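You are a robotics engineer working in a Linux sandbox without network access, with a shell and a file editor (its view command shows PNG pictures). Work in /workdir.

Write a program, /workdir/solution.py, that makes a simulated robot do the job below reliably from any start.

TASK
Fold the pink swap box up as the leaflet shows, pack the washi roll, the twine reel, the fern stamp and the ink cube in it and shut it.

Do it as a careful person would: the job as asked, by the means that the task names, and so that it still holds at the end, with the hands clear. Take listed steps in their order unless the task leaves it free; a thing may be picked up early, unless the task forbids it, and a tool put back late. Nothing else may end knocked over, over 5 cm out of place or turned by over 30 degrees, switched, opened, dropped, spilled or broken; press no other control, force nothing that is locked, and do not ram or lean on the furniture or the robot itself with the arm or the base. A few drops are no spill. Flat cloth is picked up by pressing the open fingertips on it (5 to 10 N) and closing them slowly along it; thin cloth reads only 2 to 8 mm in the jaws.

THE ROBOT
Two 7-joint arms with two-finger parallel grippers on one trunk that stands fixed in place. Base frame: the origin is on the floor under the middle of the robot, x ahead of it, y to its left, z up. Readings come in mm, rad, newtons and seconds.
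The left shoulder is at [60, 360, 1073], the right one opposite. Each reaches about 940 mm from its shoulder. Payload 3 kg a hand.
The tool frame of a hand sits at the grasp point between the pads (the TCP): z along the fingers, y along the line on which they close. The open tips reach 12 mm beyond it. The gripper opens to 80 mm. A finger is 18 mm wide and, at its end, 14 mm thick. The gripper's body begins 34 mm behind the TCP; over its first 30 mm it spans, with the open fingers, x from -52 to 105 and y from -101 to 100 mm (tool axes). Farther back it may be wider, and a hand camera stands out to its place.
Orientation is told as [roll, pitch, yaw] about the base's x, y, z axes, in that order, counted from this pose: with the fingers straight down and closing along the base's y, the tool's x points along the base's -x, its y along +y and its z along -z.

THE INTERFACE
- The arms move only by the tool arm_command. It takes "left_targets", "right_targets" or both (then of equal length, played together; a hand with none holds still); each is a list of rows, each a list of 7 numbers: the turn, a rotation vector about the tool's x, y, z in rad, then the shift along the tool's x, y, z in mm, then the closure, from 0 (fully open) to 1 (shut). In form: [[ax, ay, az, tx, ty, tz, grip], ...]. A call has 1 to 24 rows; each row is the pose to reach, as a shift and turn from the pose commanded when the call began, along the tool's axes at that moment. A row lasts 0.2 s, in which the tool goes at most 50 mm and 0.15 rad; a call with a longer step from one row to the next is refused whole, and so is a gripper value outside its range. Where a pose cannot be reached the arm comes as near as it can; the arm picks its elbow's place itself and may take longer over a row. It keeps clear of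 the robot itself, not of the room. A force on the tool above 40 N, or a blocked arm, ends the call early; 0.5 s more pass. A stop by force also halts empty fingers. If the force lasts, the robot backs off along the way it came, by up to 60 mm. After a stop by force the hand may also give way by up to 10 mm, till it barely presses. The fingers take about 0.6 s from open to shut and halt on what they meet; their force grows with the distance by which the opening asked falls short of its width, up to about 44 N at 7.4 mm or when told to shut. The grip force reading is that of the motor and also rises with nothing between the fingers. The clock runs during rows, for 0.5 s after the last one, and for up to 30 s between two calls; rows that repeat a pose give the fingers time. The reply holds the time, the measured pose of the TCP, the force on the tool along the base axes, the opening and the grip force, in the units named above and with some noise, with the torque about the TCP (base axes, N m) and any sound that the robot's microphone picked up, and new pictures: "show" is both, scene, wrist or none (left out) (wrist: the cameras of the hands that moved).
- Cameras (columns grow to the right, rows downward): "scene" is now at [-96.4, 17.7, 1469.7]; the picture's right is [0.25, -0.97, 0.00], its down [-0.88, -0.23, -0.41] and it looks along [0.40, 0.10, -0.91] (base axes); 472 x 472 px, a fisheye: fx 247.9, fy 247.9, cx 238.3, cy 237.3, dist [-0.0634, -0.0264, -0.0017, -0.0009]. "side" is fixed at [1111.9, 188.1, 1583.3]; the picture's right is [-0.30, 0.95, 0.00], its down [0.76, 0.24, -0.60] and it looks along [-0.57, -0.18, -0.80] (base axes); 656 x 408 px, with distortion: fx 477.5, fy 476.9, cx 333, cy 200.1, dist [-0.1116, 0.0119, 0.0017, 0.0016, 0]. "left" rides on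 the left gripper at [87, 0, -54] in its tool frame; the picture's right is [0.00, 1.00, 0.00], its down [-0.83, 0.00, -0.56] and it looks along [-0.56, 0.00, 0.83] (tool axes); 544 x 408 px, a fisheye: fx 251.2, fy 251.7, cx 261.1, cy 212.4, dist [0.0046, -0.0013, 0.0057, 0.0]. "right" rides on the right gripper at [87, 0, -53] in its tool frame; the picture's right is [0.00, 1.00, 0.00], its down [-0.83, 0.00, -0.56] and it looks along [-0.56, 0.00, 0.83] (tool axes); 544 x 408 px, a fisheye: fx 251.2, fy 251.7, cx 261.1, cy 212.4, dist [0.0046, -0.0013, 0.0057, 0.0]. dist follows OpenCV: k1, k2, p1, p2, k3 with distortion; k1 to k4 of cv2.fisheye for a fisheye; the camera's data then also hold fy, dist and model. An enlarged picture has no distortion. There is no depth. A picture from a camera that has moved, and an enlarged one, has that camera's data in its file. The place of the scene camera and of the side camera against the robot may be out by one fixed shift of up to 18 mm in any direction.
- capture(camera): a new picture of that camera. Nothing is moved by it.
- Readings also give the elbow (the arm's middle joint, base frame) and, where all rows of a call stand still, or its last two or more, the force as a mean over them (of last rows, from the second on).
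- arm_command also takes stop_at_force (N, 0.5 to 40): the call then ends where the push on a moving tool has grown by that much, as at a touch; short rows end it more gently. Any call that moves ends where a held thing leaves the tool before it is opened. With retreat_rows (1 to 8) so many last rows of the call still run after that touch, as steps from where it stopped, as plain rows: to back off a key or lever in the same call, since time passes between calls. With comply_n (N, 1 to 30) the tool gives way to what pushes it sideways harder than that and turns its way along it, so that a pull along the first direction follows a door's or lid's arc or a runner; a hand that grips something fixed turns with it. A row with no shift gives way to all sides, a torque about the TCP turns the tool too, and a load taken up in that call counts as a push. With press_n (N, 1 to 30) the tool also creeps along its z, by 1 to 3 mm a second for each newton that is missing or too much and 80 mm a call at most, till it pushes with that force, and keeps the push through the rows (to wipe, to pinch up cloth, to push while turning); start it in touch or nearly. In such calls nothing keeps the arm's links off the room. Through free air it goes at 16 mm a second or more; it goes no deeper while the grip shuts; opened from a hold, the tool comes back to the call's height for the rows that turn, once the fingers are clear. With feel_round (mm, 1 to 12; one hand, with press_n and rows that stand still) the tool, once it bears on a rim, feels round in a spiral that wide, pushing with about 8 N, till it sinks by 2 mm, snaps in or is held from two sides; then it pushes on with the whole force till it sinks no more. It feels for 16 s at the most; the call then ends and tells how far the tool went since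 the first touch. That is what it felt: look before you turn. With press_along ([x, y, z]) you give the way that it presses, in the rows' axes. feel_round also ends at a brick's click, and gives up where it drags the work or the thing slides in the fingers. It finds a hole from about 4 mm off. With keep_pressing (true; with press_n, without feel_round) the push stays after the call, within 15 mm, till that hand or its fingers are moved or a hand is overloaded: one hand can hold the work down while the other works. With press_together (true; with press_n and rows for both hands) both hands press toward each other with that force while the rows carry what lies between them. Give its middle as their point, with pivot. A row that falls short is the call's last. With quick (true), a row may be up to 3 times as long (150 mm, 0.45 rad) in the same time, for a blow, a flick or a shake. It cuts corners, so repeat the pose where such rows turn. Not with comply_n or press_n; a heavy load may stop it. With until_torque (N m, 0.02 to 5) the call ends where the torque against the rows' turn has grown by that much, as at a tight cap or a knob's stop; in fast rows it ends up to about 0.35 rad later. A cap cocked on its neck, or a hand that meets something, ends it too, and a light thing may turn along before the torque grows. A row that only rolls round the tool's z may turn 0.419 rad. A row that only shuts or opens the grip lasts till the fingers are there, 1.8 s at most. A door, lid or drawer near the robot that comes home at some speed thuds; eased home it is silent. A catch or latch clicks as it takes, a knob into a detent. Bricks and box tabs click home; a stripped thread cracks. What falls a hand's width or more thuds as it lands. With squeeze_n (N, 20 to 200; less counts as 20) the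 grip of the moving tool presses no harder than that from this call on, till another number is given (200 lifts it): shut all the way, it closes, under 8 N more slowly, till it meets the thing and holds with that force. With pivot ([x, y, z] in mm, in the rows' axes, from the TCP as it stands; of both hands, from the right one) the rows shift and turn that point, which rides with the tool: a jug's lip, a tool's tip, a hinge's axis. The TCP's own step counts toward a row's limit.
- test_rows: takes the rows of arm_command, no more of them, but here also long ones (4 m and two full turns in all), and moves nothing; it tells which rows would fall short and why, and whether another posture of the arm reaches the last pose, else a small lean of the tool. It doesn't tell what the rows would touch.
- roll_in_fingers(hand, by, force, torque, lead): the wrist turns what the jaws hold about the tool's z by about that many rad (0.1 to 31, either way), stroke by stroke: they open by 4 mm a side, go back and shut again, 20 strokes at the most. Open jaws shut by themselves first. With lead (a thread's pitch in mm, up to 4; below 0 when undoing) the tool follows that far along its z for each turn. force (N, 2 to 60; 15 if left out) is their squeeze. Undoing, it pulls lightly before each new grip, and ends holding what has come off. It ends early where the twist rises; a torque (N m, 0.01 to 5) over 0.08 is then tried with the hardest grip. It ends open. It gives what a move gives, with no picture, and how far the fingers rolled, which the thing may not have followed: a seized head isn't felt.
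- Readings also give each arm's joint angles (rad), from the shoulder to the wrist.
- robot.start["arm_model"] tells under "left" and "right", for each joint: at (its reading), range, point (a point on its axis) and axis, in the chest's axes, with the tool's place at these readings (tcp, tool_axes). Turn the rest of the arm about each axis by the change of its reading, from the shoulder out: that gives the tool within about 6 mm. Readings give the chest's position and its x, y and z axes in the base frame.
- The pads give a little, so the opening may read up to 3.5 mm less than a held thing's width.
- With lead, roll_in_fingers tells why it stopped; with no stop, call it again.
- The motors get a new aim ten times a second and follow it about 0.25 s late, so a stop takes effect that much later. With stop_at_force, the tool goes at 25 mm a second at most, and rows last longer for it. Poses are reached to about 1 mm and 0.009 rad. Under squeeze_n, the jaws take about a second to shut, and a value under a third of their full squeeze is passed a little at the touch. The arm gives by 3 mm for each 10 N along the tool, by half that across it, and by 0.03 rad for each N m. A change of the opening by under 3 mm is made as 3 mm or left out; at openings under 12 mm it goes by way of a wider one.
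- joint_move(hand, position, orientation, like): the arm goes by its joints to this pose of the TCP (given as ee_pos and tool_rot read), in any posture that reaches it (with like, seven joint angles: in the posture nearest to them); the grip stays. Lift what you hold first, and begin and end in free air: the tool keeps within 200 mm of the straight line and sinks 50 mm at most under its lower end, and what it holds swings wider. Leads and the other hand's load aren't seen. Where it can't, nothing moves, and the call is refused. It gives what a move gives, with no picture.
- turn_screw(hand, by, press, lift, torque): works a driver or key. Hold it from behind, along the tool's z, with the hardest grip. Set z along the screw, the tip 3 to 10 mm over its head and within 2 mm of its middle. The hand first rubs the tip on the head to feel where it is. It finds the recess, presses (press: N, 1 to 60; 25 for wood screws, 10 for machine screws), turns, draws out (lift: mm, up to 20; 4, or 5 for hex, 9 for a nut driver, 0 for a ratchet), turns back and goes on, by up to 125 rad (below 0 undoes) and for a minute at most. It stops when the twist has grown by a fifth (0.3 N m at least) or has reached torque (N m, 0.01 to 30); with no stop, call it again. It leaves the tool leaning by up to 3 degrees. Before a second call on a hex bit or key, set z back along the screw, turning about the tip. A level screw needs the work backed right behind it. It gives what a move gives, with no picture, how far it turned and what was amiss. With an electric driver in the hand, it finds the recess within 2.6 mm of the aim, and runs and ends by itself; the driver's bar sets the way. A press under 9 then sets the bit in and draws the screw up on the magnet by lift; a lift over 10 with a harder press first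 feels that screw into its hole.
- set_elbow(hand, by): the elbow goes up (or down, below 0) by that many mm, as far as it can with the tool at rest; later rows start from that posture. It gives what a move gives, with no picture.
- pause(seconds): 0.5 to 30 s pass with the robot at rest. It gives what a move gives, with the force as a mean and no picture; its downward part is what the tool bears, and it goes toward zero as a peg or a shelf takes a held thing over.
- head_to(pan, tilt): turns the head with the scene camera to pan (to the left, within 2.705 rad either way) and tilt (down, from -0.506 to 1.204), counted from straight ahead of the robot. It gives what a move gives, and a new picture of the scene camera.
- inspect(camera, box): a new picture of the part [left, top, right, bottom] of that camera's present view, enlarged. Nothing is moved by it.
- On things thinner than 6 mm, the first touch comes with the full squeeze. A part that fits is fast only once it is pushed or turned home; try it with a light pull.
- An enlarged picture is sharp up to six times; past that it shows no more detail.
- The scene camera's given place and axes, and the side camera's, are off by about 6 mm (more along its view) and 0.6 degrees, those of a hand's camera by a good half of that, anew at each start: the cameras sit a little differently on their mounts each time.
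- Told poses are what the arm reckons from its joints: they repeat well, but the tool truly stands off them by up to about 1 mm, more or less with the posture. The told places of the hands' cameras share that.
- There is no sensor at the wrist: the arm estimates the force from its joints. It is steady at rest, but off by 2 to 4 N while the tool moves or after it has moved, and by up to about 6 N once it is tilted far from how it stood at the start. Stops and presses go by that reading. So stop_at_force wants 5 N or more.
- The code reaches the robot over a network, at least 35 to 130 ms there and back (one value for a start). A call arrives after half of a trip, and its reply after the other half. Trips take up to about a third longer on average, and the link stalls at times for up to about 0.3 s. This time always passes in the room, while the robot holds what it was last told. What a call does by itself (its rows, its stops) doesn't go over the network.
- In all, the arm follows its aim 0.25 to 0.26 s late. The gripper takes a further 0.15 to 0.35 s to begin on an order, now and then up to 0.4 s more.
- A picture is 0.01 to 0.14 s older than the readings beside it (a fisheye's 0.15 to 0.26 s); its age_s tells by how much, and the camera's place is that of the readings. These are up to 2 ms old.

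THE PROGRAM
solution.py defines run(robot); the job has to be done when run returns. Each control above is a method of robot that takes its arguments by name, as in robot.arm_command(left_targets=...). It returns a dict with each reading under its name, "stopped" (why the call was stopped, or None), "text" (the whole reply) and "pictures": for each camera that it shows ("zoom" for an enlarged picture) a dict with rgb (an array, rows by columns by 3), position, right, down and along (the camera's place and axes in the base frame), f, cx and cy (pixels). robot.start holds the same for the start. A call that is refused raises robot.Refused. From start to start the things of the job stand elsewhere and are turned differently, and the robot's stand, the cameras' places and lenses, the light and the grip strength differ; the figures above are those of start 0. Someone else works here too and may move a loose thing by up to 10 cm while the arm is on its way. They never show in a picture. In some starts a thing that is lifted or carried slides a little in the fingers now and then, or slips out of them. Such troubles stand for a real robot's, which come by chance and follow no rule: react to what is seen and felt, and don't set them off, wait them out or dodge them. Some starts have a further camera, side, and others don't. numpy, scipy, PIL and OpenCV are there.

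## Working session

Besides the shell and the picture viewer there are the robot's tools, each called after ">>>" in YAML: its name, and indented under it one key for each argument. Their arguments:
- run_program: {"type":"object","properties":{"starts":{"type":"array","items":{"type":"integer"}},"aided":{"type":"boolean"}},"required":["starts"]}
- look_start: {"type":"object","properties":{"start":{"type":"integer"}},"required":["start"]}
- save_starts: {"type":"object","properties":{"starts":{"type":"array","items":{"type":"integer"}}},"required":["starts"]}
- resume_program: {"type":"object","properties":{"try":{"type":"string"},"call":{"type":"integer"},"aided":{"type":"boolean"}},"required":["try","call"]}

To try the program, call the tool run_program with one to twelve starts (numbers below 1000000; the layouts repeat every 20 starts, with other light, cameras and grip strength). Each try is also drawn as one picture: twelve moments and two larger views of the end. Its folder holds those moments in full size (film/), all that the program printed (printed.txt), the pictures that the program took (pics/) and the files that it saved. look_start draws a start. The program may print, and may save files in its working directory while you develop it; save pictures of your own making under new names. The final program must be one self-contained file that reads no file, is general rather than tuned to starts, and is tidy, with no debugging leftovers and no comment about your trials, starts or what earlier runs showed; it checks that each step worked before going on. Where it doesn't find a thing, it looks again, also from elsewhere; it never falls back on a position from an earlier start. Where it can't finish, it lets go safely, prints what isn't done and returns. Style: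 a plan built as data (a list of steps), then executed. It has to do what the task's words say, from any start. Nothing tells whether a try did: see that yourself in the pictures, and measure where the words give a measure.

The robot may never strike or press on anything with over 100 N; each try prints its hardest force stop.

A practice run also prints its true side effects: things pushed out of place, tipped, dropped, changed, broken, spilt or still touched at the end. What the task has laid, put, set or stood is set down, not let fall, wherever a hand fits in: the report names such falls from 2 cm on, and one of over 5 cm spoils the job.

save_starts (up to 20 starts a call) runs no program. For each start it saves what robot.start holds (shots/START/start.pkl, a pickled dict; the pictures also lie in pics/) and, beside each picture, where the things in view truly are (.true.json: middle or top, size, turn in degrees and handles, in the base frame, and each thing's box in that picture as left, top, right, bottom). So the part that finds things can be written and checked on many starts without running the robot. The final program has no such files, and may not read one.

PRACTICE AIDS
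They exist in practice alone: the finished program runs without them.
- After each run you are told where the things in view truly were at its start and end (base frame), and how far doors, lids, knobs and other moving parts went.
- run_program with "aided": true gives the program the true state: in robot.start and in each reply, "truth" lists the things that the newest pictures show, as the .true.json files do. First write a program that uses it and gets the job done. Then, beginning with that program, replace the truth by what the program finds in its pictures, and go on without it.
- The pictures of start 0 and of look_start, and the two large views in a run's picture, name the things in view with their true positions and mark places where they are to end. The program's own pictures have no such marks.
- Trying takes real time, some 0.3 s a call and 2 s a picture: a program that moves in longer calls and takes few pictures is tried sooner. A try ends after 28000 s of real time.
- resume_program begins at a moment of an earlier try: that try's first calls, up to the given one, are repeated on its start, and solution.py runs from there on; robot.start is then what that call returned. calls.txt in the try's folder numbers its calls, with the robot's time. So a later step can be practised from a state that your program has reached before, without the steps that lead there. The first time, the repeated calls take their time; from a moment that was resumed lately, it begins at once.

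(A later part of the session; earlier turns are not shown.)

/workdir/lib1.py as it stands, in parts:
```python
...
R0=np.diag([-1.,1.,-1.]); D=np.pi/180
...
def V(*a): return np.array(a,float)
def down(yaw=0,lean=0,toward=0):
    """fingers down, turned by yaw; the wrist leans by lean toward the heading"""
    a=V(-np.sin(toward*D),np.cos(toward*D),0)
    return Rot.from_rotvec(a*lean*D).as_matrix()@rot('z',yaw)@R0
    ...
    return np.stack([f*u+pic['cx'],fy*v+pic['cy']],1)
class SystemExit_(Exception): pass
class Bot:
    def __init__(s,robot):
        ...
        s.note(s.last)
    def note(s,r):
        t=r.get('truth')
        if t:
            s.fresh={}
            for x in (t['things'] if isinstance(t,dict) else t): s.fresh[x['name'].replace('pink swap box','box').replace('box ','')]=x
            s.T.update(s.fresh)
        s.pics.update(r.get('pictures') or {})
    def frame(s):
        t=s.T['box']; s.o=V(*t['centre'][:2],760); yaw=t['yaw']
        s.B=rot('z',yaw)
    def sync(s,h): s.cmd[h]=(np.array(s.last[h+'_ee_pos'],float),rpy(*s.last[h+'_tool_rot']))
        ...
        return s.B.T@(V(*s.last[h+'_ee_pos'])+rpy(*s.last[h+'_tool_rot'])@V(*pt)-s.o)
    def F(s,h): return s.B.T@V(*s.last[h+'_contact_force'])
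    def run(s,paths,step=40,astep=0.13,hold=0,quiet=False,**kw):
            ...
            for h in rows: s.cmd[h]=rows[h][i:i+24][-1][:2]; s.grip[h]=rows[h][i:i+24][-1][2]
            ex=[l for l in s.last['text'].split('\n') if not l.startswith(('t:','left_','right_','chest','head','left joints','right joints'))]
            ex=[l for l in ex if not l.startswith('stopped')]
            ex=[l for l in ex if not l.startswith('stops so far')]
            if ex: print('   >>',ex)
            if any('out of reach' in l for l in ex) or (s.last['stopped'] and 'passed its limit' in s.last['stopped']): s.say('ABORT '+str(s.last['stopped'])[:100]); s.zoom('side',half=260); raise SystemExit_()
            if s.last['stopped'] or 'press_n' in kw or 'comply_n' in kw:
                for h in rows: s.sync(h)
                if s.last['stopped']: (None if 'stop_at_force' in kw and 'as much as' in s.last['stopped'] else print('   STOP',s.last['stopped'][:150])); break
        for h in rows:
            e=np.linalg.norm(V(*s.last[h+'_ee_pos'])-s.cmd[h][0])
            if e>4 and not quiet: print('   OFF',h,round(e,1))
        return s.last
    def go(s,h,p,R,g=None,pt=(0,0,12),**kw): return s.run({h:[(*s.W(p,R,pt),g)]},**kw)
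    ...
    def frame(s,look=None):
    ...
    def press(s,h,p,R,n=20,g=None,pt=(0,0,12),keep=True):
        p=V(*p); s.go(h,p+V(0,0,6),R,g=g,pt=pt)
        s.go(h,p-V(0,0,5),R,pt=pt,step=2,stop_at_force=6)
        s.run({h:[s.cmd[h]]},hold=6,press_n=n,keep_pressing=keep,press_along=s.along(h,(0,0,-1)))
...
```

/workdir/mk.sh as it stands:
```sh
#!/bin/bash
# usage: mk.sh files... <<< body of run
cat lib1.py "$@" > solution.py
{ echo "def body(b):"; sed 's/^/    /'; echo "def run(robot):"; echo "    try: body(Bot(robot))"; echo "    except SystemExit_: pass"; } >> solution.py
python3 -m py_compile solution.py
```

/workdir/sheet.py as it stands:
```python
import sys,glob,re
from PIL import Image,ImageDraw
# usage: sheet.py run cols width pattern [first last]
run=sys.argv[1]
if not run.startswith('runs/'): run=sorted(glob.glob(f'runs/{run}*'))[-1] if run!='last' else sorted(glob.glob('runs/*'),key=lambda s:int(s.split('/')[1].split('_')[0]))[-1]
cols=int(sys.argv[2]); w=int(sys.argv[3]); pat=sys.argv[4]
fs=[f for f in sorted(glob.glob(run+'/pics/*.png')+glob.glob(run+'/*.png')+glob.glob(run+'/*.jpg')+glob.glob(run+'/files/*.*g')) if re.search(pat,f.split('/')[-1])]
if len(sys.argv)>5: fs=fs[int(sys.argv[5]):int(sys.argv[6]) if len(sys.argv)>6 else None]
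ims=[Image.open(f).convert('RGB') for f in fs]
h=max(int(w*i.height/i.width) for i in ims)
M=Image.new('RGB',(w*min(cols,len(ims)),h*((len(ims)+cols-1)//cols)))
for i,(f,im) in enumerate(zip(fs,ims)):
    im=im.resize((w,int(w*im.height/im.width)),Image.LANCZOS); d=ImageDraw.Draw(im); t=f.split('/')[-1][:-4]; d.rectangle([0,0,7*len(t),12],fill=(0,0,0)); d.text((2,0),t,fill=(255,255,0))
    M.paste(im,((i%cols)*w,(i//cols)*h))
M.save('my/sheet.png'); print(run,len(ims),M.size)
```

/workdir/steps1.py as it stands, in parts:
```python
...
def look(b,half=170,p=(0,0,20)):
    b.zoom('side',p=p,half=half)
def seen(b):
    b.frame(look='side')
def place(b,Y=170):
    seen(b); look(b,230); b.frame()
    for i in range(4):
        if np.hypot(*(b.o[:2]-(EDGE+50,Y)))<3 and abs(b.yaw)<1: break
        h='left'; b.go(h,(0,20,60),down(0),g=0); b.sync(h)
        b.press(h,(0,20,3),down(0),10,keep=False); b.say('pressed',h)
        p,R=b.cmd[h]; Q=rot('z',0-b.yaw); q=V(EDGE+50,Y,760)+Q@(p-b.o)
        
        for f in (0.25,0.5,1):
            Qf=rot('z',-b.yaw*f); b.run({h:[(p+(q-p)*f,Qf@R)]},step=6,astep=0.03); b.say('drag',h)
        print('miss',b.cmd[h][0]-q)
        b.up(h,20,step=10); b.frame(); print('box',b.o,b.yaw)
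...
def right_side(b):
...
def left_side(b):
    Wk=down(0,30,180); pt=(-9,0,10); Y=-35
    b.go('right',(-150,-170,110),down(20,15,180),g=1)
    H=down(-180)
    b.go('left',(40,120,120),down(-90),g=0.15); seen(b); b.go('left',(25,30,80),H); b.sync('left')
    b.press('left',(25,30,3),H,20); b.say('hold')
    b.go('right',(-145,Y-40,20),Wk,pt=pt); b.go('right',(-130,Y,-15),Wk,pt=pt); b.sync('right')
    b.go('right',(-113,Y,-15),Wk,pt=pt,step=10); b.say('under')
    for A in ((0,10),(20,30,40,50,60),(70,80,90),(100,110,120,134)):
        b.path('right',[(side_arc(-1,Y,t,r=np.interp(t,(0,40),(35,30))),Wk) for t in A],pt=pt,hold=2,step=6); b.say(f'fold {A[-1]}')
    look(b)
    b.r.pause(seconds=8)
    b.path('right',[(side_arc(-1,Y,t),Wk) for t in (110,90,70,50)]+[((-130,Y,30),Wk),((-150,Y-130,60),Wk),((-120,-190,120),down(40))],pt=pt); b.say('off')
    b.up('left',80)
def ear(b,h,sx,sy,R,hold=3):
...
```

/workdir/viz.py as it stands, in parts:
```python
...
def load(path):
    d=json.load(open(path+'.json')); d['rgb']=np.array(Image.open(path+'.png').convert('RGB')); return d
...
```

View /workdir/my/sheet.png

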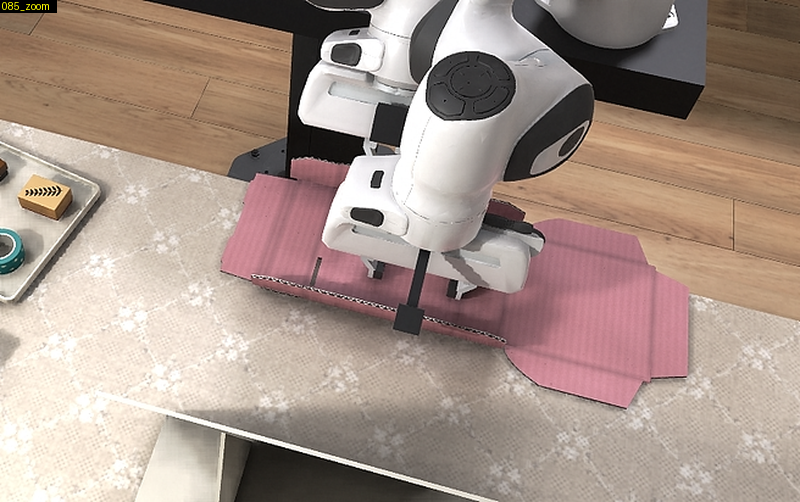

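```bash
cd /workdir; python3 - <<'E'
s=open('lib1.py').read()
s=s.replace("    def note(s,r):\n","    def note(s,r):\n        if 'left_joint angles' in r: LOG.append(dict(t=r['t'],L=list(r['left_joint angles']),R=list(r['right_joint angles']),short='out of reach' in r.get('text',''),lp=list(r['left_ee_pos']),rp=list(r['right_ee_pos']),lr=list(r['left_tool_rot']),rr=list(r['right_tool_rot'])))\n")
s=s.replace("class SystemExit_","LOG=[]\nclass SystemExit_")
open('lib1.py','w').write(s)
s=open('mk.sh').read()
s=s.replace('''echo "    except SystemExit_: pass";''','''echo "    except SystemExit_: pass"; echo "    json.dump(LOG,open('log.json','w'),default=float)";''')
open('mk.sh','w').write(s)
E
cat > arm.py <<'E'
import pickle,numpy as np
from lib1 import *
AM=pickle.load(open('/workdir/shots/0/start.pkl','rb'))['arm_model']
C=V(0,0,1073.1)
def fk(h,q):
    m=AM[h]; R=np.eye(3); t=np.zeros(3); P=[];A=[]
    for i in range(7):
        p=V(*m['point'][i]); a=V(*m['axis'][i]); a/=np.linalg.norm(a)
        P.append(R@p+t+C); A.append(R@a)
        Q=Rot.from_rotvec(a*(q[i]-m['at'][i])).as_matrix()
        t=t+R@(p-Q@p); R=R@Q
    return V(*P),V(*A),R@V(*m['tcp'])+t+C,R@V(*m['tool_axes']).T
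def ik(h,p,R,q,it=30,qn=None,k=0.0):
    q=V(*q); rg=V(*AM[h]['range'])
    for _ in range(it):
        P,A,x,Rx=fk(h,q); e=np.r_[(p-x)/300,Rot.from_matrix(R@Rx.T).as_rotvec()]
        J=np.r_[np.cross(A,x-P).T/300,A.T]; Ji=J.T@np.linalg.inv(J@J.T+1e-4*np.eye(6))
        d=Ji@e
        if qn is not None: d+=k*(np.eye(7)-Ji@J)@(qn-q)
        q=np.clip(q+d*min(1,0.3/(abs(d).max()+1e-9)),rg[:,0],rg[:,1])
        if qn is None and abs(e).max()<1e-4: break
    P,A,x,Rx=fk(h,q)
    return q,np.linalg.norm(p-x)+300*Rot.from_matrix(R@Rx.T).magnitude()
def hand_spheres(w=0):
    S=[]
    for y in np.linspace(-86,86,13):
        S+=[(0,y,-50,15,'body'),(0,y,-72,19,'body'),(0,y,-98,20,'body')]
    for s in(-1,1): S+=[(0,s*(w/2+6.7),5,8,'finger'),(0,s*(w/2+12),-10,9,'finger'),(0,s*(w/2+16),-25,10,'finger')]
    S+=[(-40,y,z,13,'lbox') for y in(-6,6) for z in(-54,-74)]+[(93,0,-66,23,'cam'),(60,0,-82,8,'cam')]
    S+=[(0,0,z,45,'wrist') for z in(-150,-175,-200,-225,-250)]+[(0,60,-135,28,'knob'),(0,-60,-125,12,'knob')]
    return S
def spheres(h,q,w=0):
    P,A,x,R=fk(h,q); S=[(*(x+R@V(*s[:3])),s[3],s[4]) for s in hand_spheres(w)]
    W=P[5]; E=P[3]; j7=x-207*R[:,2]
    S+=[(*(W+A[5]*d),50,'j6') for d in(-45,-20,0,20,45)]+[(*(W+(j7-W)*.5),48,'l6')]
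    back=A[4]*np.sign(A[4]@(E-W))
    S+=[(*(W+back*d+A[5]*s*o),r,'fore') for d,o,r in((50,55,35),(100,50,32),(150,45,32),(200,25,40),(250,0,58),(300,0,58)) for s in(-1,1)]
    S+=[(*(E+A[3]*d),60,'elbow') for d in(-50,0,50)]
    return S
def gap(qL,qR,wL=0,wR=0):
    a=spheres('left',qL,wL); b=spheres('right',qR,wR)
    X=V(*[s[:4] for s in a]);Y=V(*[s[:4] for s in b])
    d=np.linalg.norm(X[:,None,:3]-Y[None,:,:3],axis=2)-X[:,None,3]-Y[None,:,3]
    i,j=np.unravel_index(d.argmin(),d.shape); return round(d[i,j]),a[i][4],b[j][4]
E
./mk.sh steps1.py <<'E'
place(b); right_side(b); left_side(b)
E
sed -i 's/Q=rot(.z.,0-b.yaw); q=V(EDGE+50,Y,760)+Q@(p-b.o)/Q=rot("z",-b.yaw*1.2); q=V(*(b.o+1.22*(V(EDGE+50,Y,760)-b.o)))+Q@(p-b.o)/; s/for f in (0.25,0.5,1):/for f in (1,):/; s/rot(.z.,-b.yaw\*f)/rot("z",-b.yaw*1.2*f)/; s/abs(b.yaw)<1: break/abs(b.yaw)<1.6: break/' steps1.py; ./mk.sh steps1.py <<'E'
place(b); right_side(b); left_side(b)
E
```

```text
(no output)
```

>>> run_program:
  starts: [0]
  aided: true

```text
start 0: the program ran to its end; ended at 80 s after 47 calls; force stops 0; side effects: swap box is still touched; swap box left side is still touched; picture: runs/021_start0/film.png
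truly, at the start (base frame, mm): pink swap box middle [646.0, 144.0, 761.0], turned -1.0 degrees; washi roll middle [679.0, -223.0, 774.0], turned -100.0 degrees; pink swap box inside top [646.0, 146.0, 763.0], turned -1.0 degrees; twine reel middle [665.0, -301.0, 779.0], turned -100.0 degrees; fern stamp middle [601.0, -209.0, 775.0], turned -96.0 degrees; ink cube middle [587.0, -287.0, 774.0], turned -105.0 degrees; pink swap box back wall middle [647.0, 245.0, 761.0], turned to -0.0 degrees (shut 90.0, open 0.0); box leaflet middle [855.0, 217.0, 883.0], turned -89.0 degrees; pink swap box right side middle [742.0, 143.0, 761.0], turned to 0.0 degrees (shut 90.0, open 0.0); pink swap box left side middle [551.0, 145.0, 761.0], turned to 0.0 degrees (shut 90.0, open 0.0); pink swap box right back ear middle [743.0, 243.0, 761.0], turned to 0.0 degrees (shut 90.0, open 0.0); pink swap box left back ear middle [552.0, 245.0, 761.0], turned to 0.0 degrees (shut 90.0, open 0.0); pink swap box front wall middle [645.0, 43.0, 761.0], turned to -0.0 degrees (shut 90.0, open 0.0); pink swap box lid middle [648.0, 340.0, 761.0], turned to 0.0 degrees (shut 90.0, open 0.0); pink swap box wall top middle [645.0, 19.0, 761.0], turned to 0.0 degrees (shut 90.0, open 0.0); pink swap box right lid wing middle [734.0, 342.0, 761.0], turned to 0.0 degrees (shut 90.0, open 0.0)
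truly, at the end (base frame, mm): pink swap box middle [552.0, 171.0, 761.0], turned 1.0 degrees; washi roll middle [679.0, -223.0, 774.0], turned -100.0 degrees; pink swap box inside top [552.0, 173.0, 763.0], turned 1.0 degrees; twine reel middle [665.0, -301.0, 779.0], turned -100.0 degrees; fern stamp middle [601.0, -209.0, 775.0], turned -96.0 degrees; ink cube middle [587.0, -287.0, 774.0], turned -105.0 degrees; pink swap box left side middle [477.0, 170.0, 783.0], turned to 86.8 degrees (shut 90.0, open 0.0); pink swap box right side middle [633.0, 173.0, 782.0], turned to 71.8 degrees (shut 90.0, open 0.0); pink swap box left front ear middle [479.0, 67.0, 783.0], turned to 0.0 degrees (shut 90.0, open 0.0); pink swap box back wall middle [550.0, 272.0, 761.0], turned to 0.0 degrees (shut 90.0, open 0.0); pink swap box right back ear middle [631.0, 273.0, 782.0], turned to 0.0 degrees (shut 90.0, open 0.0); pink swap box front wall middle [554.0, 70.0, 762.0], turned to 0.4 degrees (shut 90.0, open 0.0); pink swap box left back ear middle [475.0, 270.0, 783.0], turned to 0.0 degrees (shut 90.0, open 0.0); pink swap box wall top middle [555.0, 46.0, 762.0], turned to -0.0 degrees (shut 90.0, open 0.0); pink swap box right front ear middle [635.0, 70.0, 782.0], turned to 0.6 degrees (shut 90.0, open 0.0); pink swap box inner wall middle [555.0, 21.0, 762.0], turned to -0.0 degrees (shut 90.0, open 0.0)
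truly, parts that move: pink swap box back wall turns from 90 (shut) to 0 (open) degrees: -0 at the start, -1.2 to -0 on the way, 0 at the end; pink swap box right side turns from 90 (shut) to 0 (open) degrees: 0 at the start, 0 to 122.6 on the way, 71.8 at the end; pink swap box left side turns from 90 (shut) to 0 (open) degrees: 0 at the start, -0.4 to 86.8 on the way, 86.8 at the end; pink swap box right back ear turns from 90 (shut) to 0 (open) degrees: 0 at the start, 0 to 0 on the way, 0 at the end; pink swap box left back ear turns from 90 (shut) to 0 (open) degrees: 0 at the start, 0 to 0 on the way, 0 at the end; pink swap box front wall turns from 90 (shut) to 0 (open) degrees: -0 at the start, -0 to 5.9 on the way, 0.4 at the end; pink swap box lid turns from 90 (shut) to 0 (open) degrees: 0 at the start, 0 to 0 on the way, -0 at the end; pink swap box wall top turns from 90 (shut) to 0 (open) degrees: 0 at the start, 0 to 0 on the way, -0 at the end
0 tilt 10
35.1 under l tip[113.4  58.3   5.8] F[ 1.4  0.5 -1.6] w0.0 r tip[-35.8 -46.7   7.9] F[-0.5 -2.9  5.8] w77.0 Rside=0.9 | box [550.0, 171.0, 770.0] -1.0 tilt 10
37.3 flat l tip[113.6  58.4   5.1] F[ 1.8  2.3 -3.8] w0.0 r tip[-35.1 -45.7   7.6] F[-6.9 -2.3 10.2] w76.7 backwall=-1.2 frontwall=5.9 Rfrontear=2.2 Rside=10.5 | box [549.0, 171.0, 771.0] 0.0 tilt 6
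39.7 hold l tip[113.5  58.7   4.9] F[ 2.2  2.9 -5. ] w0.0 r tip[-34.3 -45.1   5.8] F[-8.  -2.6 22.1] w76.7 backwall=-1.1 frontwall=1.2 Rfrontear=1.3 Rside=21.8 | box [550.0, 172.0, 764.0] 0.0 tilt 1
41.4 fold 60 l tip[98.5 59.1 20.7] F[ 5.1  2.7 -3. ] w0.0 r tip[-34.6 -45.1   5.1] F[-6.9 -1.7 21. ] w76.7 frontwall=1.2 Rfrontear=1.3 Rside=55.3 | box [549.0, 172.0, 762.0] 0.0 tilt 0
43.0 fold 90 l tip[84.6 57.9 26.5] F[ 5.7 -0.  -2.6] w0.0 r tip[-34.8 -44.9   5. ] F[-6.9 -0.8 21. ] w76.7 frontwall=1.2 Rfrontear=1.3 Rside=78.9 | box [549.0, 173.0, 762.0] 1.0 tilt 0
44.8 fold 130 l tip[64.8 57.9 22. ] F[4.3 1.  2.3] w0.0 r tip[-34.7 -45.    5. ] F[-5.9 -0.5 20.6] w76.7 Rfrontear=0.7 Rside=122.0 | box [549.0, 173.0, 761.0] 1.0 tilt 0
55.6 off l tip[132.  118.6 103.5] F[ 0.3 -0.2 -1.2] w0.0 r tip[-34.5 -45.    5. ] F[-5.5 -1.4 21. ] w76.7 Rfrontear=0.6 Rside=71.9 | box [549.0, 172.0, 762.0] 1.0 tilt 0
70.5 hold l tip[25.9 29.9  3.1] F[-5.5  2.6 20.5] w68.0 r tip[-152.6 -168.1  109.7] F[ 0.3 -0.1 -0.3] w0.0 Rfrontear=0.6 Rside=71.9 | box [549.0, 172.0, 761.0] 1.0 tilt 0
73.8 under l tip[26.1 29.8  3.1] F[-5.3  2.3 20.6] w68.0 r tip[-119.9  -35.   -20.6] F[-1.8 -0.1 -1.9] w0.0 Rfrontear=0.6 Rside=71.8 | box [550.0, 172.0, 761.0] 1.0 tilt 0
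75.8 fold 10 l tip[27.1 29.5  3.1] F[-2.6  1.2 19.3] w68.0 r tip[-115.2  -35.7   -1.6] F[-4.6 -1.9 -6.4] w0.0 Lside=18.3 Rfrontear=0.6 Rside=71.8 | box [551.0, 172.0, 762.0] 1.0 tilt 0
77.7 fold 60 l tip[27.7 29.7  3.3] F[-1.9  0.3 18.8] w68.0 r tip[-98.2 -35.1  20.7] F[-5.9 -3.1 -2. ] w0.0 Lside=56.6 Rfrontear=0.6 Rside=71.8 | box [551.0, 172.0, 761.0] 1.0 tilt 0
79.3 fold 90 l tip[28.2 29.5  3.3] F[-0.3  0.1 19.8] w68.0 r tip[-84.2 -34.3  25.8] F[-7.6 -1.1 -0.1] w0.0 Lside=82.7 Rfrontear=0.6 Rside=71.8 | box [552.0, 171.0, 761.0] 1.0 tilt 0
   >> ['right hand out of reach, approached as far as the arm can: row 1 (row 1: the arm would meet the other arm; short by 3.0 mm and 0.0 rad)']
80.1 ABORT None l tip[28.  29.2  3.1] F[-0.3  0.4 20.3] w68.0 r tip[-82.3 -34.3  25.8] F[-6.7 -0.8  0.6] w0.0 Lside=86.5 Rfrontear=0.6 Rside=71.8 | box [552.0, 171.0, 761.0] 1.0 tilt 0
```

```bash
cd /workdir; R=$(ls -d runs/* | tail -1); ls $R; head -12 $R/printed.txt | cut -c1-200; python3 - <<E
from arm import *
import glob
np.set_printoptions(precision=2)
L=json.load(open(glob.glob('$R/**/log.json',recursive=True)[0]))
qs={'left':V(*L[0]['L']),'right':V(*L[0]['R'])}
for l in L:
    print(l['t'],V(*l['L']),V(*l['R']),gap(l['L'],l['R']),l['short'])
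E
```

```text
calls.txt
film
film.png
log.json
pics
printed.txt
solution.py
6.3 pressed l tip[ 0.5 19.6  3.3] F[-3.5  1.4 10.5] w79.9  | box [647.0, 144.0, 761.0] -1.0 tilt 0
11.1 drag l tip[-114.9   50.7    3.5] F[ 4.2 -0.2  8.2] w79.9  | box [560.0, 163.0, 761.0] -2.0 tilt 0
miss [0. 0. 0.]
box [558.4 163.  760. ] -2.6252469811546977
17.8 pressed l tip[-0.2 19.7  3.1] F[-3.  -0.9 11.1] w79.9  | box [559.0, 163.0, 761.0] -3.0 tilt 0
19.0 drag l tip[-9.1 27.1  3.4] F[ 1.9 -2.8  8.8] w79.9  | box [552.0, 170.0, 761.0] -1.0 tilt 0
miss [0. 0. 0.]
box [551. 170. 760.] -0.9290010031955661
30.1 rocker l tip[148.1  97.8 114.8] F[-0.4 -0.5 -1.5] w0.0 r tip[-34.4 -46.8   5.1] F[-4.6 -2.9 10.9] w77.0  | box [551.0, 170.0, 762.0] -1.0 tilt 0
34.0 tilt l tip[137.3  58.5   6.3] F[ 1.2  0.3 -1.8] w0.0 r tip[-35.4 -46.7   8. ] F[ 0.3 -2.4  5.7] w77.0  | box [550.0, 171.0, 770.0] -1.0 tilt 10
35.1 under l tip[113.4  58.3   5.8] F[ 1.4  0.5 -1.6] w0.0 r tip[-35.8 -46.7   7.9] F[-0.5 -2.9  5.8] w77.0 Rside=0.9 | box [550.0, 171.0, 770.0] -1.0 tilt 10
37.3 flat l tip[113.6  58.4   5.1] F[ 1.8  2.3 -3.8] w0.0 r tip[-35.1 -45.7   7.6] F[-6.9 -2.3 10.2] w76.7 backwall=-1.2 frontwall=5.9 Rfrontear=2.2 Rside=10.5 | box [549.0, 171.0, 771.0] 0.0 tilt 6
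0.0 [ 0.21  0.25  0.08  1.9  -0.02  0.99  0.3 ] [ 0.09 -0.4   0.08  2.57  0.04  0.97  0.14] (324, 'body', 'body') False
1.7 [ 0.25  0.55  0.07  1.95 -0.06  0.64  0.36] [ 0.09 -0.4   0.08  2.57  0.04  0.97  0.14] (307, 'j6', 'body') False
2.7 [ 0.26  0.66  0.06  1.93 -0.07  0.56  0.36] [ 0.09 -0.4   0.08  2.57  0.04  0.97  0.14] (318, 'j6', 'body') False
4.4 [ 0.26  0.68  0.06  1.92 -0.07  0.55  0.36] [ 0.09 -0.4   0.08  2.57  0.04  0.97  0.14] (320, 'fore', 'body') False
6.3 [ 0.26  0.68  0.06  1.92 -0.07  0.54  0.36] [ 0.09 -0.4   0.08  2.57  0.04  0.97  0.14] (320, 'fore', 'body') False
11.1 [ 0.27  0.45  0.05  2.38 -0.08  0.3   0.4 ] [ 0.09 -0.4   0.08  2.57  0.04  0.97  0.14] (345, 'j6', 'body') False
12.3 [ 0.27  0.41  0.06  2.4  -0.07  0.34  0.39] [ 0.09 -0.4   0.08  2.57  0.04  0.97  0.14] (341, 'j6', 'body') False
13.2 [ 0.25  0.37  0.09  2.29 -0.06  0.49  0.34] [ 0.09 -0.4   0.08  2.57  0.04  0.97  0.14] (318, 'j6', 'body') False
14.2 [ 0.27  0.49  0.07  2.27 -0.09  0.38  0.35] [ 0.09 -0.4   0.08  2.57  0.04  0.97  0.14] (330, 'j6', 'body') False
15.8 [ 0.27  0.5   0.06  2.27 -0.09  0.37  0.36] [ 0.09 -0.4   0.08  2.57  0.04  0.97  0.14] (332, 'j6', 'body') False
17.8 [ 0.27  0.51  0.06  2.27 -0.09  0.37  0.35] [ 0.09 -0.4   0.08  2.57  0.04  0.97  0.14] (332, 'j6', 'body') False
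19.0 [ 0.27  0.48  0.05  2.31 -0.07  0.34  0.39] [ 0.09 -0.4   0.08  2.57  0.04  0.97  0.14] (338, 'j6', 'body') False
20.1 [ 0.27  0.44  0.06  2.33 -0.07  0.37  0.39] [ 0.09 -0.4   0.08  2.57  0.04  0.97  0.14] (334, 'j6', 'body') False
21.9 [0.09 0.81 0.07 1.28 0.   1.49 0.12] [ 0.09 -0.4   0.08  2.57  0.04  0.97  0.14] (422, 'fore', 'body') False
25.0 [0.09 0.81 0.07 1.28 0.   1.49 0.12] [ 0.4   0.39  0.31  2.12  0.17  0.48 -1.02] (162, 'body', 'body') False
26.4 [0.09 0.81 0.07 1.28 0.   1.49 0.12] [ 0.56  0.74  0.24  1.88  0.08  0.36 -0.9 ] (125, 'body', 'body') False
28.1 [0.09 0.81 0.07 1.28 0.   1.49 0.12] [ 0.56  0.75  0.24  1.88  0.07  0.35 -0.9 ] (127, 'body', 'body') False
30.1 [0.09 0.81 0.07 1.28 0.   1.49 0.12] [ 0.56  0.75  0.24  1.88  0.07  0.35 -0.9 ] (126, 'body', 'body') False
31.3 [0.13 0.92 0.08 1.31 0.01 1.35 0.17] [ 0.56  0.75  0.24  1.88  0.07  0.35 -0.9 ] (85, 'body', 'body') False
32.0 [0.13 0.97 0.07 1.29 0.01 1.31 0.17] [ 0.56  0.75  0.24  1.88  0.07  0.35 -0.9 ] (87, 'body', 'body') False
34.0 [0.13 0.97 0.07 1.29 0.01 1.31 0.17] [ 0.7   0.72  0.11  1.97  0.    0.15 -0.81] (96, 'cam', 'body') False
35.1 [0.13 0.89 0.08 1.45 0.01 1.24 0.17] [ 0.7   0.72  0.11  1.97  0.    0.15 -0.81] (79, 'body', 'body') False
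37.3 [0.13 0.9  0.08 1.44 0.01 1.24 0.17] [ 0.56  0.74  0.24  1.89  0.06  0.33 -0.89] (65, 'body', 'body') False
39.7 [0.13 0.9  0.08 1.44 0.01 1.24 0.17] [ 0.56  0.75  0.24  1.89  0.06  0.33 -0.89] (65, 'body', 'body') False
41.4 [0.13 0.82 0.08 1.54 0.02 1.22 0.17] [ 0.55  0.76  0.25  1.88  0.06  0.34 -0.9 ] (50, 'body', 'body') False
43.0 [0.13 0.77 0.09 1.62 0.02 1.19 0.18] [ 0.55  0.76  0.26  1.87  0.06  0.35 -0.91] (36, 'body', 'body') False
44.8 [0.13 0.72 0.09 1.72 0.02 1.13 0.18] [ 0.55  0.76  0.26  1.87  0.06  0.35 -0.91] (21, 'body', 'body') False
55.6 [0.06 0.76 0.06 1.41 0.   1.41 0.09] [ 0.55  0.76  0.26  1.87  0.06  0.35 -0.9 ] (122, 'body', 'body') False
56.7 [0.07 0.76 0.05 1.41 0.   1.41 0.09] [ 0.53  0.61  0.28  1.92  0.07  0.46 -0.88] (112, 'body', 'body') False
59.3 [0.07 0.76 0.05 1.41 0.   1.41 0.09] [ 1.32  0.15 -0.49  2.52 -0.39  0.33  0.87] (207, 'elbow', 'wrist') False
62.7 [-0.19  0.26  0.31  2.26 -0.13  0.64 -1.36] [ 1.32  0.15 -0.49  2.52 -0.39  0.33  0.87] (196, 'j6', 'knob') False
65.7 [-0.28  0.39  0.55  2.25 -0.38  0.58 -2.57] [ 1.32  0.15 -0.49  2.52 -0.39  0.33  0.87] (131, 'j6', 'knob') False
66.8 [-0.19  0.56  0.43  2.22 -0.53  0.45 -2.47] [ 1.32  0.15 -0.49  2.52 -0.39  0.33  0.87] (123, 'j6', 'body') False
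68.5 [-0.18  0.58  0.42  2.21 -0.54  0.45 -2.46] [ 1.32  0.15 -0.49  2.52 -0.39  0.33  0.87] (123, 'j6', 'body') False
70.5 [-0.17  0.58  0.42  2.21 -0.55  0.44 -2.46] [ 1.32  0.15 -0.49  2.52 -0.39  0.33  0.87] (123, 'j6', 'body') False
71.9 [-0.17  0.58  0.42  2.21 -0.55  0.44 -2.46] [ 1.7   0.69 -0.72  2.28 -0.48  0.08  1.64] (107, 'j6', 'knob') False
72.8 [-0.17  0.58  0.42  2.21 -0.55  0.44 -2.46] [ 1.6   0.82 -0.6   2.09 -0.43  0.12  1.62] (102, 'j6', 'wrist') False
73.8 [-0.17  0.58  0.42  2.21 -0.55  0.44 -2.46] [ 1.55  0.83 -0.59  2.06 -0.43  0.13  1.58] (89, 'j6', 'wrist') False
75.8 [-0.17  0.58  0.41  2.21 -0.55  0.44 -2.45] [ 1.55  0.79 -0.59  2.08 -0.44  0.16  1.56] (76, 'j6', 'knob') False
77.7 [-0.17  0.58  0.41  2.21 -0.55  0.44 -2.45] [ 1.51  0.74 -0.58  2.06 -0.44  0.19  1.51] (48, 'j6', 'knob') False
79.3 [-0.17  0.58  0.41  2.21 -0.55  0.44 -2.45] [ 1.47  0.74 -0.56  2.04 -0.43  0.2   1.47] (36, 'j6', 'knob') False
80.1 [-0.17  0.58  0.41  2.21 -0.55  0.44 -2.45] [ 1.46  0.74 -0.56  2.03 -0.43  0.2   1.47] (33, 'j6', 'knob') True
```

```bash
cd /workdir; cat > fake.py <<'E'
from arm import *
import traceback
class Fake:
    """kinematic stand-in: reports clearances between the arms and to joint limits"""
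    def __init__(s,box=(550,170),q=None,verbose=False):
        s.q=q or {h:V(*AM[h]['at']) for h in AM}; s.cmd={h:fk(h,s.q[h])[2:] for h in AM}; s.w={h:80. for h in AM}; s.t=0; s.box=box; s.verbose=verbose
        s.start=s.reply()
    def reply(s,stopped=None):
        r=dict(stopped=stopped,text='',t=s.t,pictures={},truth=[dict(name='pink swap box',centre=[*s.box,761],yaw=0,tilt=0)])
        for h in AM:
            p,R=s.cmd[h]; r[h+'_ee_pos']=p; r[h+'_tool_rot']=Rot.from_matrix(R@R0.T).as_euler('xyz'); r[h+'_width']=s.w[h]; r[h+'_contact_force']=[0,0,0]; r[h+'_joint angles']=s.q[h]; r[h+'_grasp_force']=0
        return r
    def arm_command(s,left_targets=None,right_targets=None,**kw):
        T={h:t for h,t in(('left',left_targets),('right',right_targets)) if t}; c0=dict(s.cmd); worst=(999,); err=0; lim=(9,); stopped=None; low=(999,)
        for i in range(len(next(iter(T.values())))):
            moved=False
            for h in T:
                r=T[h][i]; p,R=c0[h]; new=(p+R@V(*r[3:6]),R@Rot.from_rotvec(r[:3]).as_matrix()); s.w[h]=80*(1-r[6])
                if i and np.allclose(new[0],s.cmd[h][0]) and np.allclose(new[1],s.cmd[h][1]): continue
                moved=True; s.cmd[h]=new
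                s.q[h],e=ik(h,*s.cmd[h],s.q[h]); err=max(err,e); rg=V(*AM[h]['range']); m=np.minimum(s.q[h]-rg[:,0],rg[:,1]-s.q[h]); lim=min(lim,(round(m.min(),2),h,int(m.argmin())+1))
                for x in spheres(h,s.q[h],s.w[h]):
                    if x[4]!='finger' and x[0]+x[3]>s.box[0]-50: low=min(low,(round(x[2]-x[3]-760),h,x[4]))
                if 'stop_at_force' in kw and (s.cmd[h][0]+12*s.cmd[h][1][:,2])[2]<763.5: stopped='as much as'
            if moved: worst=min(worst,gap(s.q['left'],s.q['right'],s.w['left'],s.w['right']))
            s.t+=.2
            if stopped: break
        s.t+=.5
        bad=worst[0]<55 or err>2 or lim[0]<0.15 or low[0]<20
        if bad or s.verbose:
            fr=[f for f in traceback.extract_stack() if 'steps' in f.filename or f.filename=='<stdin>'][-1]
            print(f"   {fr.name}:{fr.lineno}",'/'.join(T),'gap',worst,'err',round(err),'lim',lim,'low',low,*(['\n      ',np.round(s.q['left'],2),np.round(s.q['right'],2)] if s.verbose else []))
        return s.reply(stopped)
    def pause(s,seconds): s.t+=seconds; return s.reply()
    def capture(s,camera): return s.reply()
def fakebot(edge,Y=170,**k):
    b=Bot(Fake((edge+50,Y),**k)); b.zoom=lambda *a,**k:None; b.say=lambda *a,**k:None; b.frame(); return b
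E
cat > t1.py <<'E'
from fake import *
import sys
for edge in (350,450,550):
    print('EDGE',edge)
    g=dict(globals()); exec(compile(open('steps1.py').read(),'steps1.py','exec'),g); g['EDGE']=edge
    b=fakebot(edge); b.go('left',(0,20,60),down(0))
    g['right_side'](b); g['left_side'](b)
E
python3 - <<'E'
s=open('/workdir/steps1.py').read()
s=s.replace("pt=(-9,0,10); Y=-35","pt=(-9,0,10); Y=-50").replace("H=down(-180)\n","H=down(-180,15,0)\n").replace("(25,30,80)","(30,32,80)").replace("(25,30,3)","(30,32,4)")
open('/workdir/steps1.py','w').write(s)
E
time python3 t1.py
```

```text
EDGE 350
   >> ['']
   >> ['']
   >> ['']
   >> ['']
   >> ['']
   >> ['']
   >> ['']
   >> ['']
   >> ['']
   >> ['']
   >> ['']
   >> ['']
   right_side:33 left gap (49, 'body', 'body') err 0 lim (np.float64(0.84), 'left', 4) low (39, 'left', 'lbox')
   >> ['']
   right_side:33 left gap (36, 'body', 'body') err 0 lim (np.float64(0.79), 'left', 4) low (53, 'left', 'lbox')
   >> ['']
   right_side:33 left gap (22, 'body', 'body') err 0 lim (np.float64(0.72), 'left', 4) low (50, 'left', 'lbox')
   >> ['']
   right_side:36 left gap (28, 'body', 'body') err 0 lim (np.float64(0.75), 'left', 4) low (48, 'left', 'lbox')
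   >> ['']
   >> ['']
   >> ['']
   >> ['']
   >> ['']
   >> ['']
   >> ['']
   >> ['']
   left_side:44 right gap (140, 'j6', 'j6') err 0 lim (np.float64(0.0), 'right', 7) low (999,)
   >> ['']
   left_side:44 right gap (112, 'j6', 'j6') err 0 lim (np.float64(0.03), 'right', 7) low (999,)
   >> ['']
   left_side:45 right gap (101, 'j6', 'j6') err 0 lim (np.float64(0.06), 'right', 7) low (999,)
   >> ['']
   left_side:47 right gap (97, 'j6', 'j6') err 0 lim (np.float64(0.08), 'right', 7) low (999,)
   >> ['']
   left_side:47 right gap (89, 'j6', 'j6') err 0 lim (np.float64(0.11), 'right', 7) low (999,)
   >> ['']
   >> ['']
   >> ['']
   left_side:50 right gap (76, 'j6', 'j6') err 0 lim (np.float64(0.0), 'right', 7) low (287, 'right', 'j6')
   >> ['']
   >> ['']
EDGE 450
   >> ['']
   >> ['']
   >> ['']
   >> ['']
   >> ['']
   >> ['']
   >> ['']
   >> ['']
   >> ['']
   >> ['']
   >> ['']
   >> ['']
   right_side:33 left gap (49, 'body', 'body') err 0 lim (np.float64(1.0), 'left', 2) low (39, 'left', 'lbox')
   >> ['']
   right_side:33 left gap (36, 'body', 'body') err 0 lim (np.float64(1.06), 'left', 2) low (53, 'left', 'lbox')
   >> ['']
   right_side:33 left gap (22, 'body', 'body') err 0 lim (np.float64(1.09), 'left', 4) low (50, 'left', 'lbox')
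   >> ['']
   right_side:36 left gap (28, 'body', 'body') err 0 lim (np.float64(0.99), 'left', 2) low (48, 'left', 'lbox')
   >> ['']
   >> ['']
   >> ['']
   >> ['']
   >> ['']
   >> ['']
   >> ['']
   >> ['']
   >> ['']
   >> ['']
   >> ['']
   >> ['']
   >> ['']
   >> ['']
   >> ['']
   left_side:50 right gap (82, 'lbox', 'lbox') err 0 lim (np.float64(0.13), 'right', 7) low (999,)
   >> ['']
   >> ['']
EDGE 550
   >> ['']
   >> ['']
   >> ['']
   >> ['']
   >> ['']
   >> ['']
   >> ['']
   >> ['']
   >> ['']
   >> ['']
   >> ['']
   >> ['']
   right_side:33 left gap (49, 'body', 'body') err 0 lim (np.float64(0.7), 'left', 2) low (39, 'left', 'lbox')
   >> ['']
   right_side:33 left gap (36, 'body', 'body') err 0 lim (np.float64(0.78), 'left', 2) low (53, 'left', 'lbox')
   >> ['']
   right_side:33 left gap (22, 'body', 'body') err 0 lim (np.float64(0.84), 'left', 2) low (50, 'left', 'lbox')
   >> ['']
   right_side:36 left gap (28, 'body', 'body') err 0 lim (np.float64(0.62), 'left', 2) low (48, 'left', 'lbox')
   >> ['']
   >> ['']
   >> ['']
   >> ['']
   >> ['']
   >> ['']
   >> ['']
   >> ['']
   >> ['']
   >> ['']
   >> ['']
   >> ['']
   >> ['']
   >> ['']
   >> ['']
   >> ['']
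   >> ['']
real	0m1.831s
user	0m1.895s
sys	0m0.069s
```

```bash
cd /workdir; sed -i "s/stopped=stopped,text=''/stopped=stopped,text='t:'/; s/lim=min(lim,(round(m.min(),2)/lim=min(lim,(round(float(m.min()),2)/" fake.py
python3 - <<'E'
s=open('/workdir/steps1.py').read()
s=s.replace("Wk=down(0,30,180); pt=(-9,0,10)","Wk=down(180,30,180); pt=(9,0,10)").replace("down(20,15,180)","down(150,15,180)").replace("down(40))","down(110))")
open('/workdir/steps1.py','w').write(s)
E
python3 t1.py | grep -v right_side
```

```text
EDGE 350
   left_side:47 right gap (50, 'j6', 'j6') err 0 lim (0.8, 'right', 4) low (114, 'right', 'cam')
   left_side:47 right gap (36, 'j6', 'j6') err 0 lim (0.82, 'right', 4) low (109, 'right', 'cam')
   left_side:50 right gap (44, 'j6', 'j6') err 0 lim (0.33, 'right', 4) low (108, 'right', 'cam')
EDGE 450
   left_side:47 right gap (38, 'body', 'cam') err 0 lim (0.96, 'right', 4) low (109, 'right', 'cam')
   left_side:50 right gap (50, 'knob', 'cam') err 0 lim (0.47, 'right', 4) low (108, 'right', 'cam')
EDGE 550
   left_side:47 right gap (38, 'body', 'cam') err 0 lim (1.0, 'right', 6) low (109, 'right', 'cam')
   left_side:50 right gap (50, 'knob', 'cam') err 0 lim (0.66, 'right', 4) low (108, 'right', 'cam')
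```

```bash
cd /workdir; sed -i 's/pt=(9,0,10); Y=-50/pt=(9,0,10); Y=-56/; s/H=down(-180,15,0)/H=down(-180,18,0)/' steps1.py; python3 t1.py | grep -v right_side; grep -n "" runs/021_start0/calls.txt | sed -n 28,36p; ./mk.sh steps1.py <<'E'
seen(b); left_side(b)
b.go('left',(0,150,100),down(-90),g=0.3);b.sync('left'); seen(b); b.go('right',(0,-130,130),down(90),g=0)
b.press('left',(0,150,3),down(-90),15)
ear(b,'right',1,-1,down(90))
ear(b,'right',-1,-1,down(90))
look(b)
E
```

```text
EDGE 350
   left_side:47 right gap (44, 'body', 'cam') err 0 lim (0.8, 'right', 4) low (109, 'right', 'cam')
   left_side:50 right gap (54, 'j6', 'j6') err 0 lim (0.32, 'right', 4) low (108, 'right', 'cam')
EDGE 450
   left_side:47 right gap (44, 'body', 'cam') err 0 lim (0.95, 'right', 4) low (109, 'right', 'cam')
EDGE 550
   left_side:47 right gap (44, 'body', 'cam') err 0 lim (0.99, 'right', 6) low (109, 'right', 'cam')
28:28 44.8 s arm_command
29:29 44.8 s inspect
30:30 53.4 s pause
31:31 55.6 s arm_command
32:32 56.7 s arm_command
33:33 59.3 s arm_command
34:34 62.7 s arm_command
35:35 62.7 s capture
36:36 65.7 s arm_command
```

>>> resume_program:
  try: "runs/021_start0"
  call: 32
  aided: true

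```text
start 0: the program ran to its end; ended at 145 s after 42 calls; force stops 0; side effects: swap box lid is still touched; picture: runs/022_start0/film.png
truly, at the start (base frame, mm): pink swap box middle [646.0, 144.0, 761.0], turned -1.0 degrees; washi roll middle [679.0, -223.0, 774.0], turned -100.0 degrees; pink swap box inside top [646.0, 146.0, 763.0], turned -1.0 degrees; twine reel middle [665.0, -301.0, 779.0], turned -100.0 degrees; fern stamp middle [601.0, -209.0, 775.0], turned -96.0 degrees; ink cube middle [587.0, -287.0, 774.0], turned -105.0 degrees; pink swap box back wall middle [647.0, 245.0, 761.0], turned to -0.0 degrees (shut 90.0, open 0.0); box leaflet middle [855.0, 217.0, 883.0], turned -89.0 degrees; pink swap box right side middle [742.0, 143.0, 761.0], turned to 0.0 degrees (shut 90.0, open 0.0); pink swap box left side middle [551.0, 145.0, 761.0], turned to 0.0 degrees (shut 90.0, open 0.0); pink swap box right back ear middle [743.0, 243.0, 761.0], turned to 0.0 degrees (shut 90.0, open 0.0); pink swap box left back ear middle [552.0, 245.0, 761.0], turned to 0.0 degrees (shut 90.0, open 0.0); pink swap box front wall middle [645.0, 43.0, 761.0], turned to -0.0 degrees (shut 90.0, open 0.0); pink swap box lid middle [648.0, 340.0, 761.0], turned to 0.0 degrees (shut 90.0, open 0.0); pink swap box wall top middle [645.0, 19.0, 761.0], turned to 0.0 degrees (shut 90.0, open 0.0); pink swap box right lid wing middle [734.0, 342.0, 761.0], turned to 0.0 degrees (shut 90.0, open 0.0)
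truly, at the end (base frame, mm): pink swap box middle [561.0, 183.0, 762.0], turned 4.0 degrees; washi roll middle [679.0, -223.0, 774.0], turned -100.0 degrees; pink swap box inside top [561.0, 184.0, 763.0], turned 4.0 degrees; twine reel middle [665.0, -301.0, 779.0], turned -100.0 degrees; fern stamp middle [601.0, -209.0, 775.0], turned -96.0 degrees; ink cube middle [587.0, -287.0, 774.0], turned -105.0 degrees; pink swap box back wall middle [554.0, 283.0, 761.0], turned to -0.0 degrees (shut 90.0, open 0.0); pink swap box lid middle [547.0, 378.0, 761.0], turned to 0.1 degrees (shut 90.0, open 0.0); pink swap box left front ear middle [510.0, 109.0, 791.0], turned to 102.4 degrees (shut 90.0, open 0.0); pink swap box left side middle [480.0, 177.0, 782.0], turned to 70.4 degrees (shut 90.0, open 0.0); pink swap box right back ear middle [637.0, 289.0, 781.0], turned to -0.0 degrees (shut 90.0, open 0.0); pink swap box left back ear middle [473.0, 277.0, 782.0], turned to 0.0 degrees (shut 90.0, open 0.0); pink swap box right lid wing middle [632.0, 388.0, 762.0], turned to 0.1 degrees (shut 90.0, open 0.0); pink swap box left lid wing middle [461.0, 375.0, 761.0], turned to 0.0 degrees (shut 90.0, open 0.0); pink swap box front wall middle [569.0, 82.0, 762.0], turned to 0.1 degrees (shut 90.0, open 0.0); pink swap box wall top middle [571.0, 57.0, 762.0], turned to 1.0 degrees (shut 90.0, open 0.0)
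truly, parts that move: pink swap box back wall turns from 90 (shut) to 0 (open) degrees: -0 at the start, -1.2 to 2 on the way, -0 at the end; pink swap box right side turns from 90 (shut) to 0 (open) degrees: 0 at the start, 0 to 122.6 on the way, 63.7 at the end; pink swap box left side turns from 90 (shut) to 0 (open) degrees: 0 at the start, -0.4 to 127.3 on the way, 70.4 at the end; pink swap box right back ear turns from 90 (shut) to 0 (open) degrees: 0 at the start, 0 to 0 on the way, -0 at the end; pink swap box left back ear turns from 90 (shut) to 0 (open) degrees: 0 at the start, 0 to 0 on the way, 0 at the end; pink swap box front wall turns from 90 (shut) to 0 (open) degrees: -0 at the start, -9.3 to 5.9 on the way, 0.1 at the end; pink swap box lid turns from 90 (shut) to 0 (open) degrees: 0 at the start, 0 to 0.6 on the way, 0.1 at the end; pink swap box wall top turns from 90 (shut) to 0 (open) degrees: 0 at the start, 0 to 5 on the way, 1 at the end
70.1 hold l tip[29.9 31.5  5.5] F[-8.1  3.4 19.9] w67.7 r tip[-149.4 -170.5  109.8] F[1.2 0.1 0.2] w0.0 Rfrontear=0.6 Rside=71.9 | box [549.0, 172.0, 761.0] 1.0 tilt 0
73.6 under l tip[30.8 31.2  5.6] F[-7.3  3.1 20. ] w67.7 r tip[-120.   -55.3  -21.7] F[-1.8 -0.5 -2.1] w0.0 Rfrontear=0.6 Rside=71.9 | box [550.0, 171.0, 761.0] 1.0 tilt 0
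75.6 fold 10 l tip[31.9 31.   6. ] F[-3.2  1.5 20.6] w67.7 r tip[-115.3  -56.2   -2.2] F[-5.  -3.1 -6.4] w0.0 Lside=14.0 Rfrontear=0.6 Rside=71.9 | box [552.0, 171.0, 762.0] 1.0 tilt 1
77.5 fold 60 l tip[33.7 31.   5.4] F[ 1.6 -0.3 19.4] w67.7 r tip[-98.8 -55.8  20. ] F[-6.9 -2.7 -2.7] w0.0 Lside=52.2 Rfrontear=0.6 Rside=71.8 | box [554.0, 171.0, 761.0] 1.0 tilt 0
79.1 fold 90 l tip[33.9 31.   5.4] F[ 1.7 -0.6 19.4] w67.7 r tip[-84.5 -54.3  24.7] F[-8.5 -0.7 -0.4] w0.0 Lside=78.0 Rfrontear=0.6 Rside=71.8 | box [554.0, 171.0, 761.0] 1.0 tilt 0
81.0 fold 134 l tip[34.  31.   5.4] F[ 1.9 -0.6 19.2] w67.7 r tip[-62.  -53.8  19.8] F[-5.4  2.7  4.5] w0.0 Lside=126.9 Rfrontear=0.6 Rside=71.8 | box [554.0, 171.0, 761.0] 1.0 tilt 0
94.3 off l tip[34.1 30.9  5.4] F[ 0.3 -0.7 20.7] w67.7 r tip[-122.9 -179.9  117.9] F[-0.7 -1.7 -1.7] w0.0 Lside=74.8 Rfrontear=0.6 Rside=71.8 | box [554.0, 171.0, 761.0] 1.0 tilt 0
110.6 ear 90 r tip[ 89.4 -86.5  14. ] F[-0.9 -1.4 -0.8] w79.9 Rfrontear=81.6 Rside=88.1 walltop=0.8 | box [543.0, 179.0, 762.0] -3.0 tilt 0
112.9 ear 150 r tip[ 97.4 -50.8  13.6] F[-2.2 -0.9  0.3] w79.9 Rfrontear=169.0 Rside=67.7 walltop=0.8 | box [543.0, 179.0, 762.0] -3.0 tilt 0
   OFF right 4.0
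121.1 pinch r tip[ 73.3 -40.2  14.2] F[-7.8  3.1  2. ] w7.9 backwall=-0.8 lid=0.6 Rfrontear=172.0 Rside=88.5 walltop=0.8 | box [555.0, 178.0, 762.0] 1.0 tilt 0
124.9 off r tip[ 77.  -42.5  73.7] F[-1.8 -1.1  0. ] w79.9 Rfrontear=102.4 Rside=63.7 walltop=0.8 | box [555.0, 178.0, 762.0] 1.0 tilt 0
   OFF right 7.4
131.3 ear 90 r tip[-88.6 -92.9  16.1] F[ -6.2 -17.4   7. ] w79.6 backwall=2.0 frontwall=-9.3 Lfrontear=41.6 Lside=102.3 walltop=5.0 | box [566.0, 186.0, 764.0] 6.0 tilt 2
132.8 ear 150 r tip[-98.4 -50.9  14.5] F[ 3.3 -0.9 -1. ] w79.9 Lfrontear=172.0 Lside=61.0 walltop=1.0 | box [566.0, 185.0, 762.0] 6.0 tilt 0
   OFF right 6.8
140.0 pinch r tip[-74.5 -42.1  20.4] F[ 3.8 -1.7  8.2] w18.7 Lfrontear=172.0 Lside=56.3 walltop=1.0 | box [565.0, 184.0, 762.0] 5.0 tilt 0
   OFF right 9.2
144.7 off r tip[-77.5 -42.5  74.7] F[-1.2 -0.4 -0.4] w79.6 Lfrontear=102.6 Lside=70.4 walltop=1.0 | box [561.0, 183.0, 762.0] 4.0 tilt 0
```

```bash
cd /workdir; python3 sheet.py last 2 800 'zoom' -4
```

```text
runs/022_start0 4 (1600, 1004)
```

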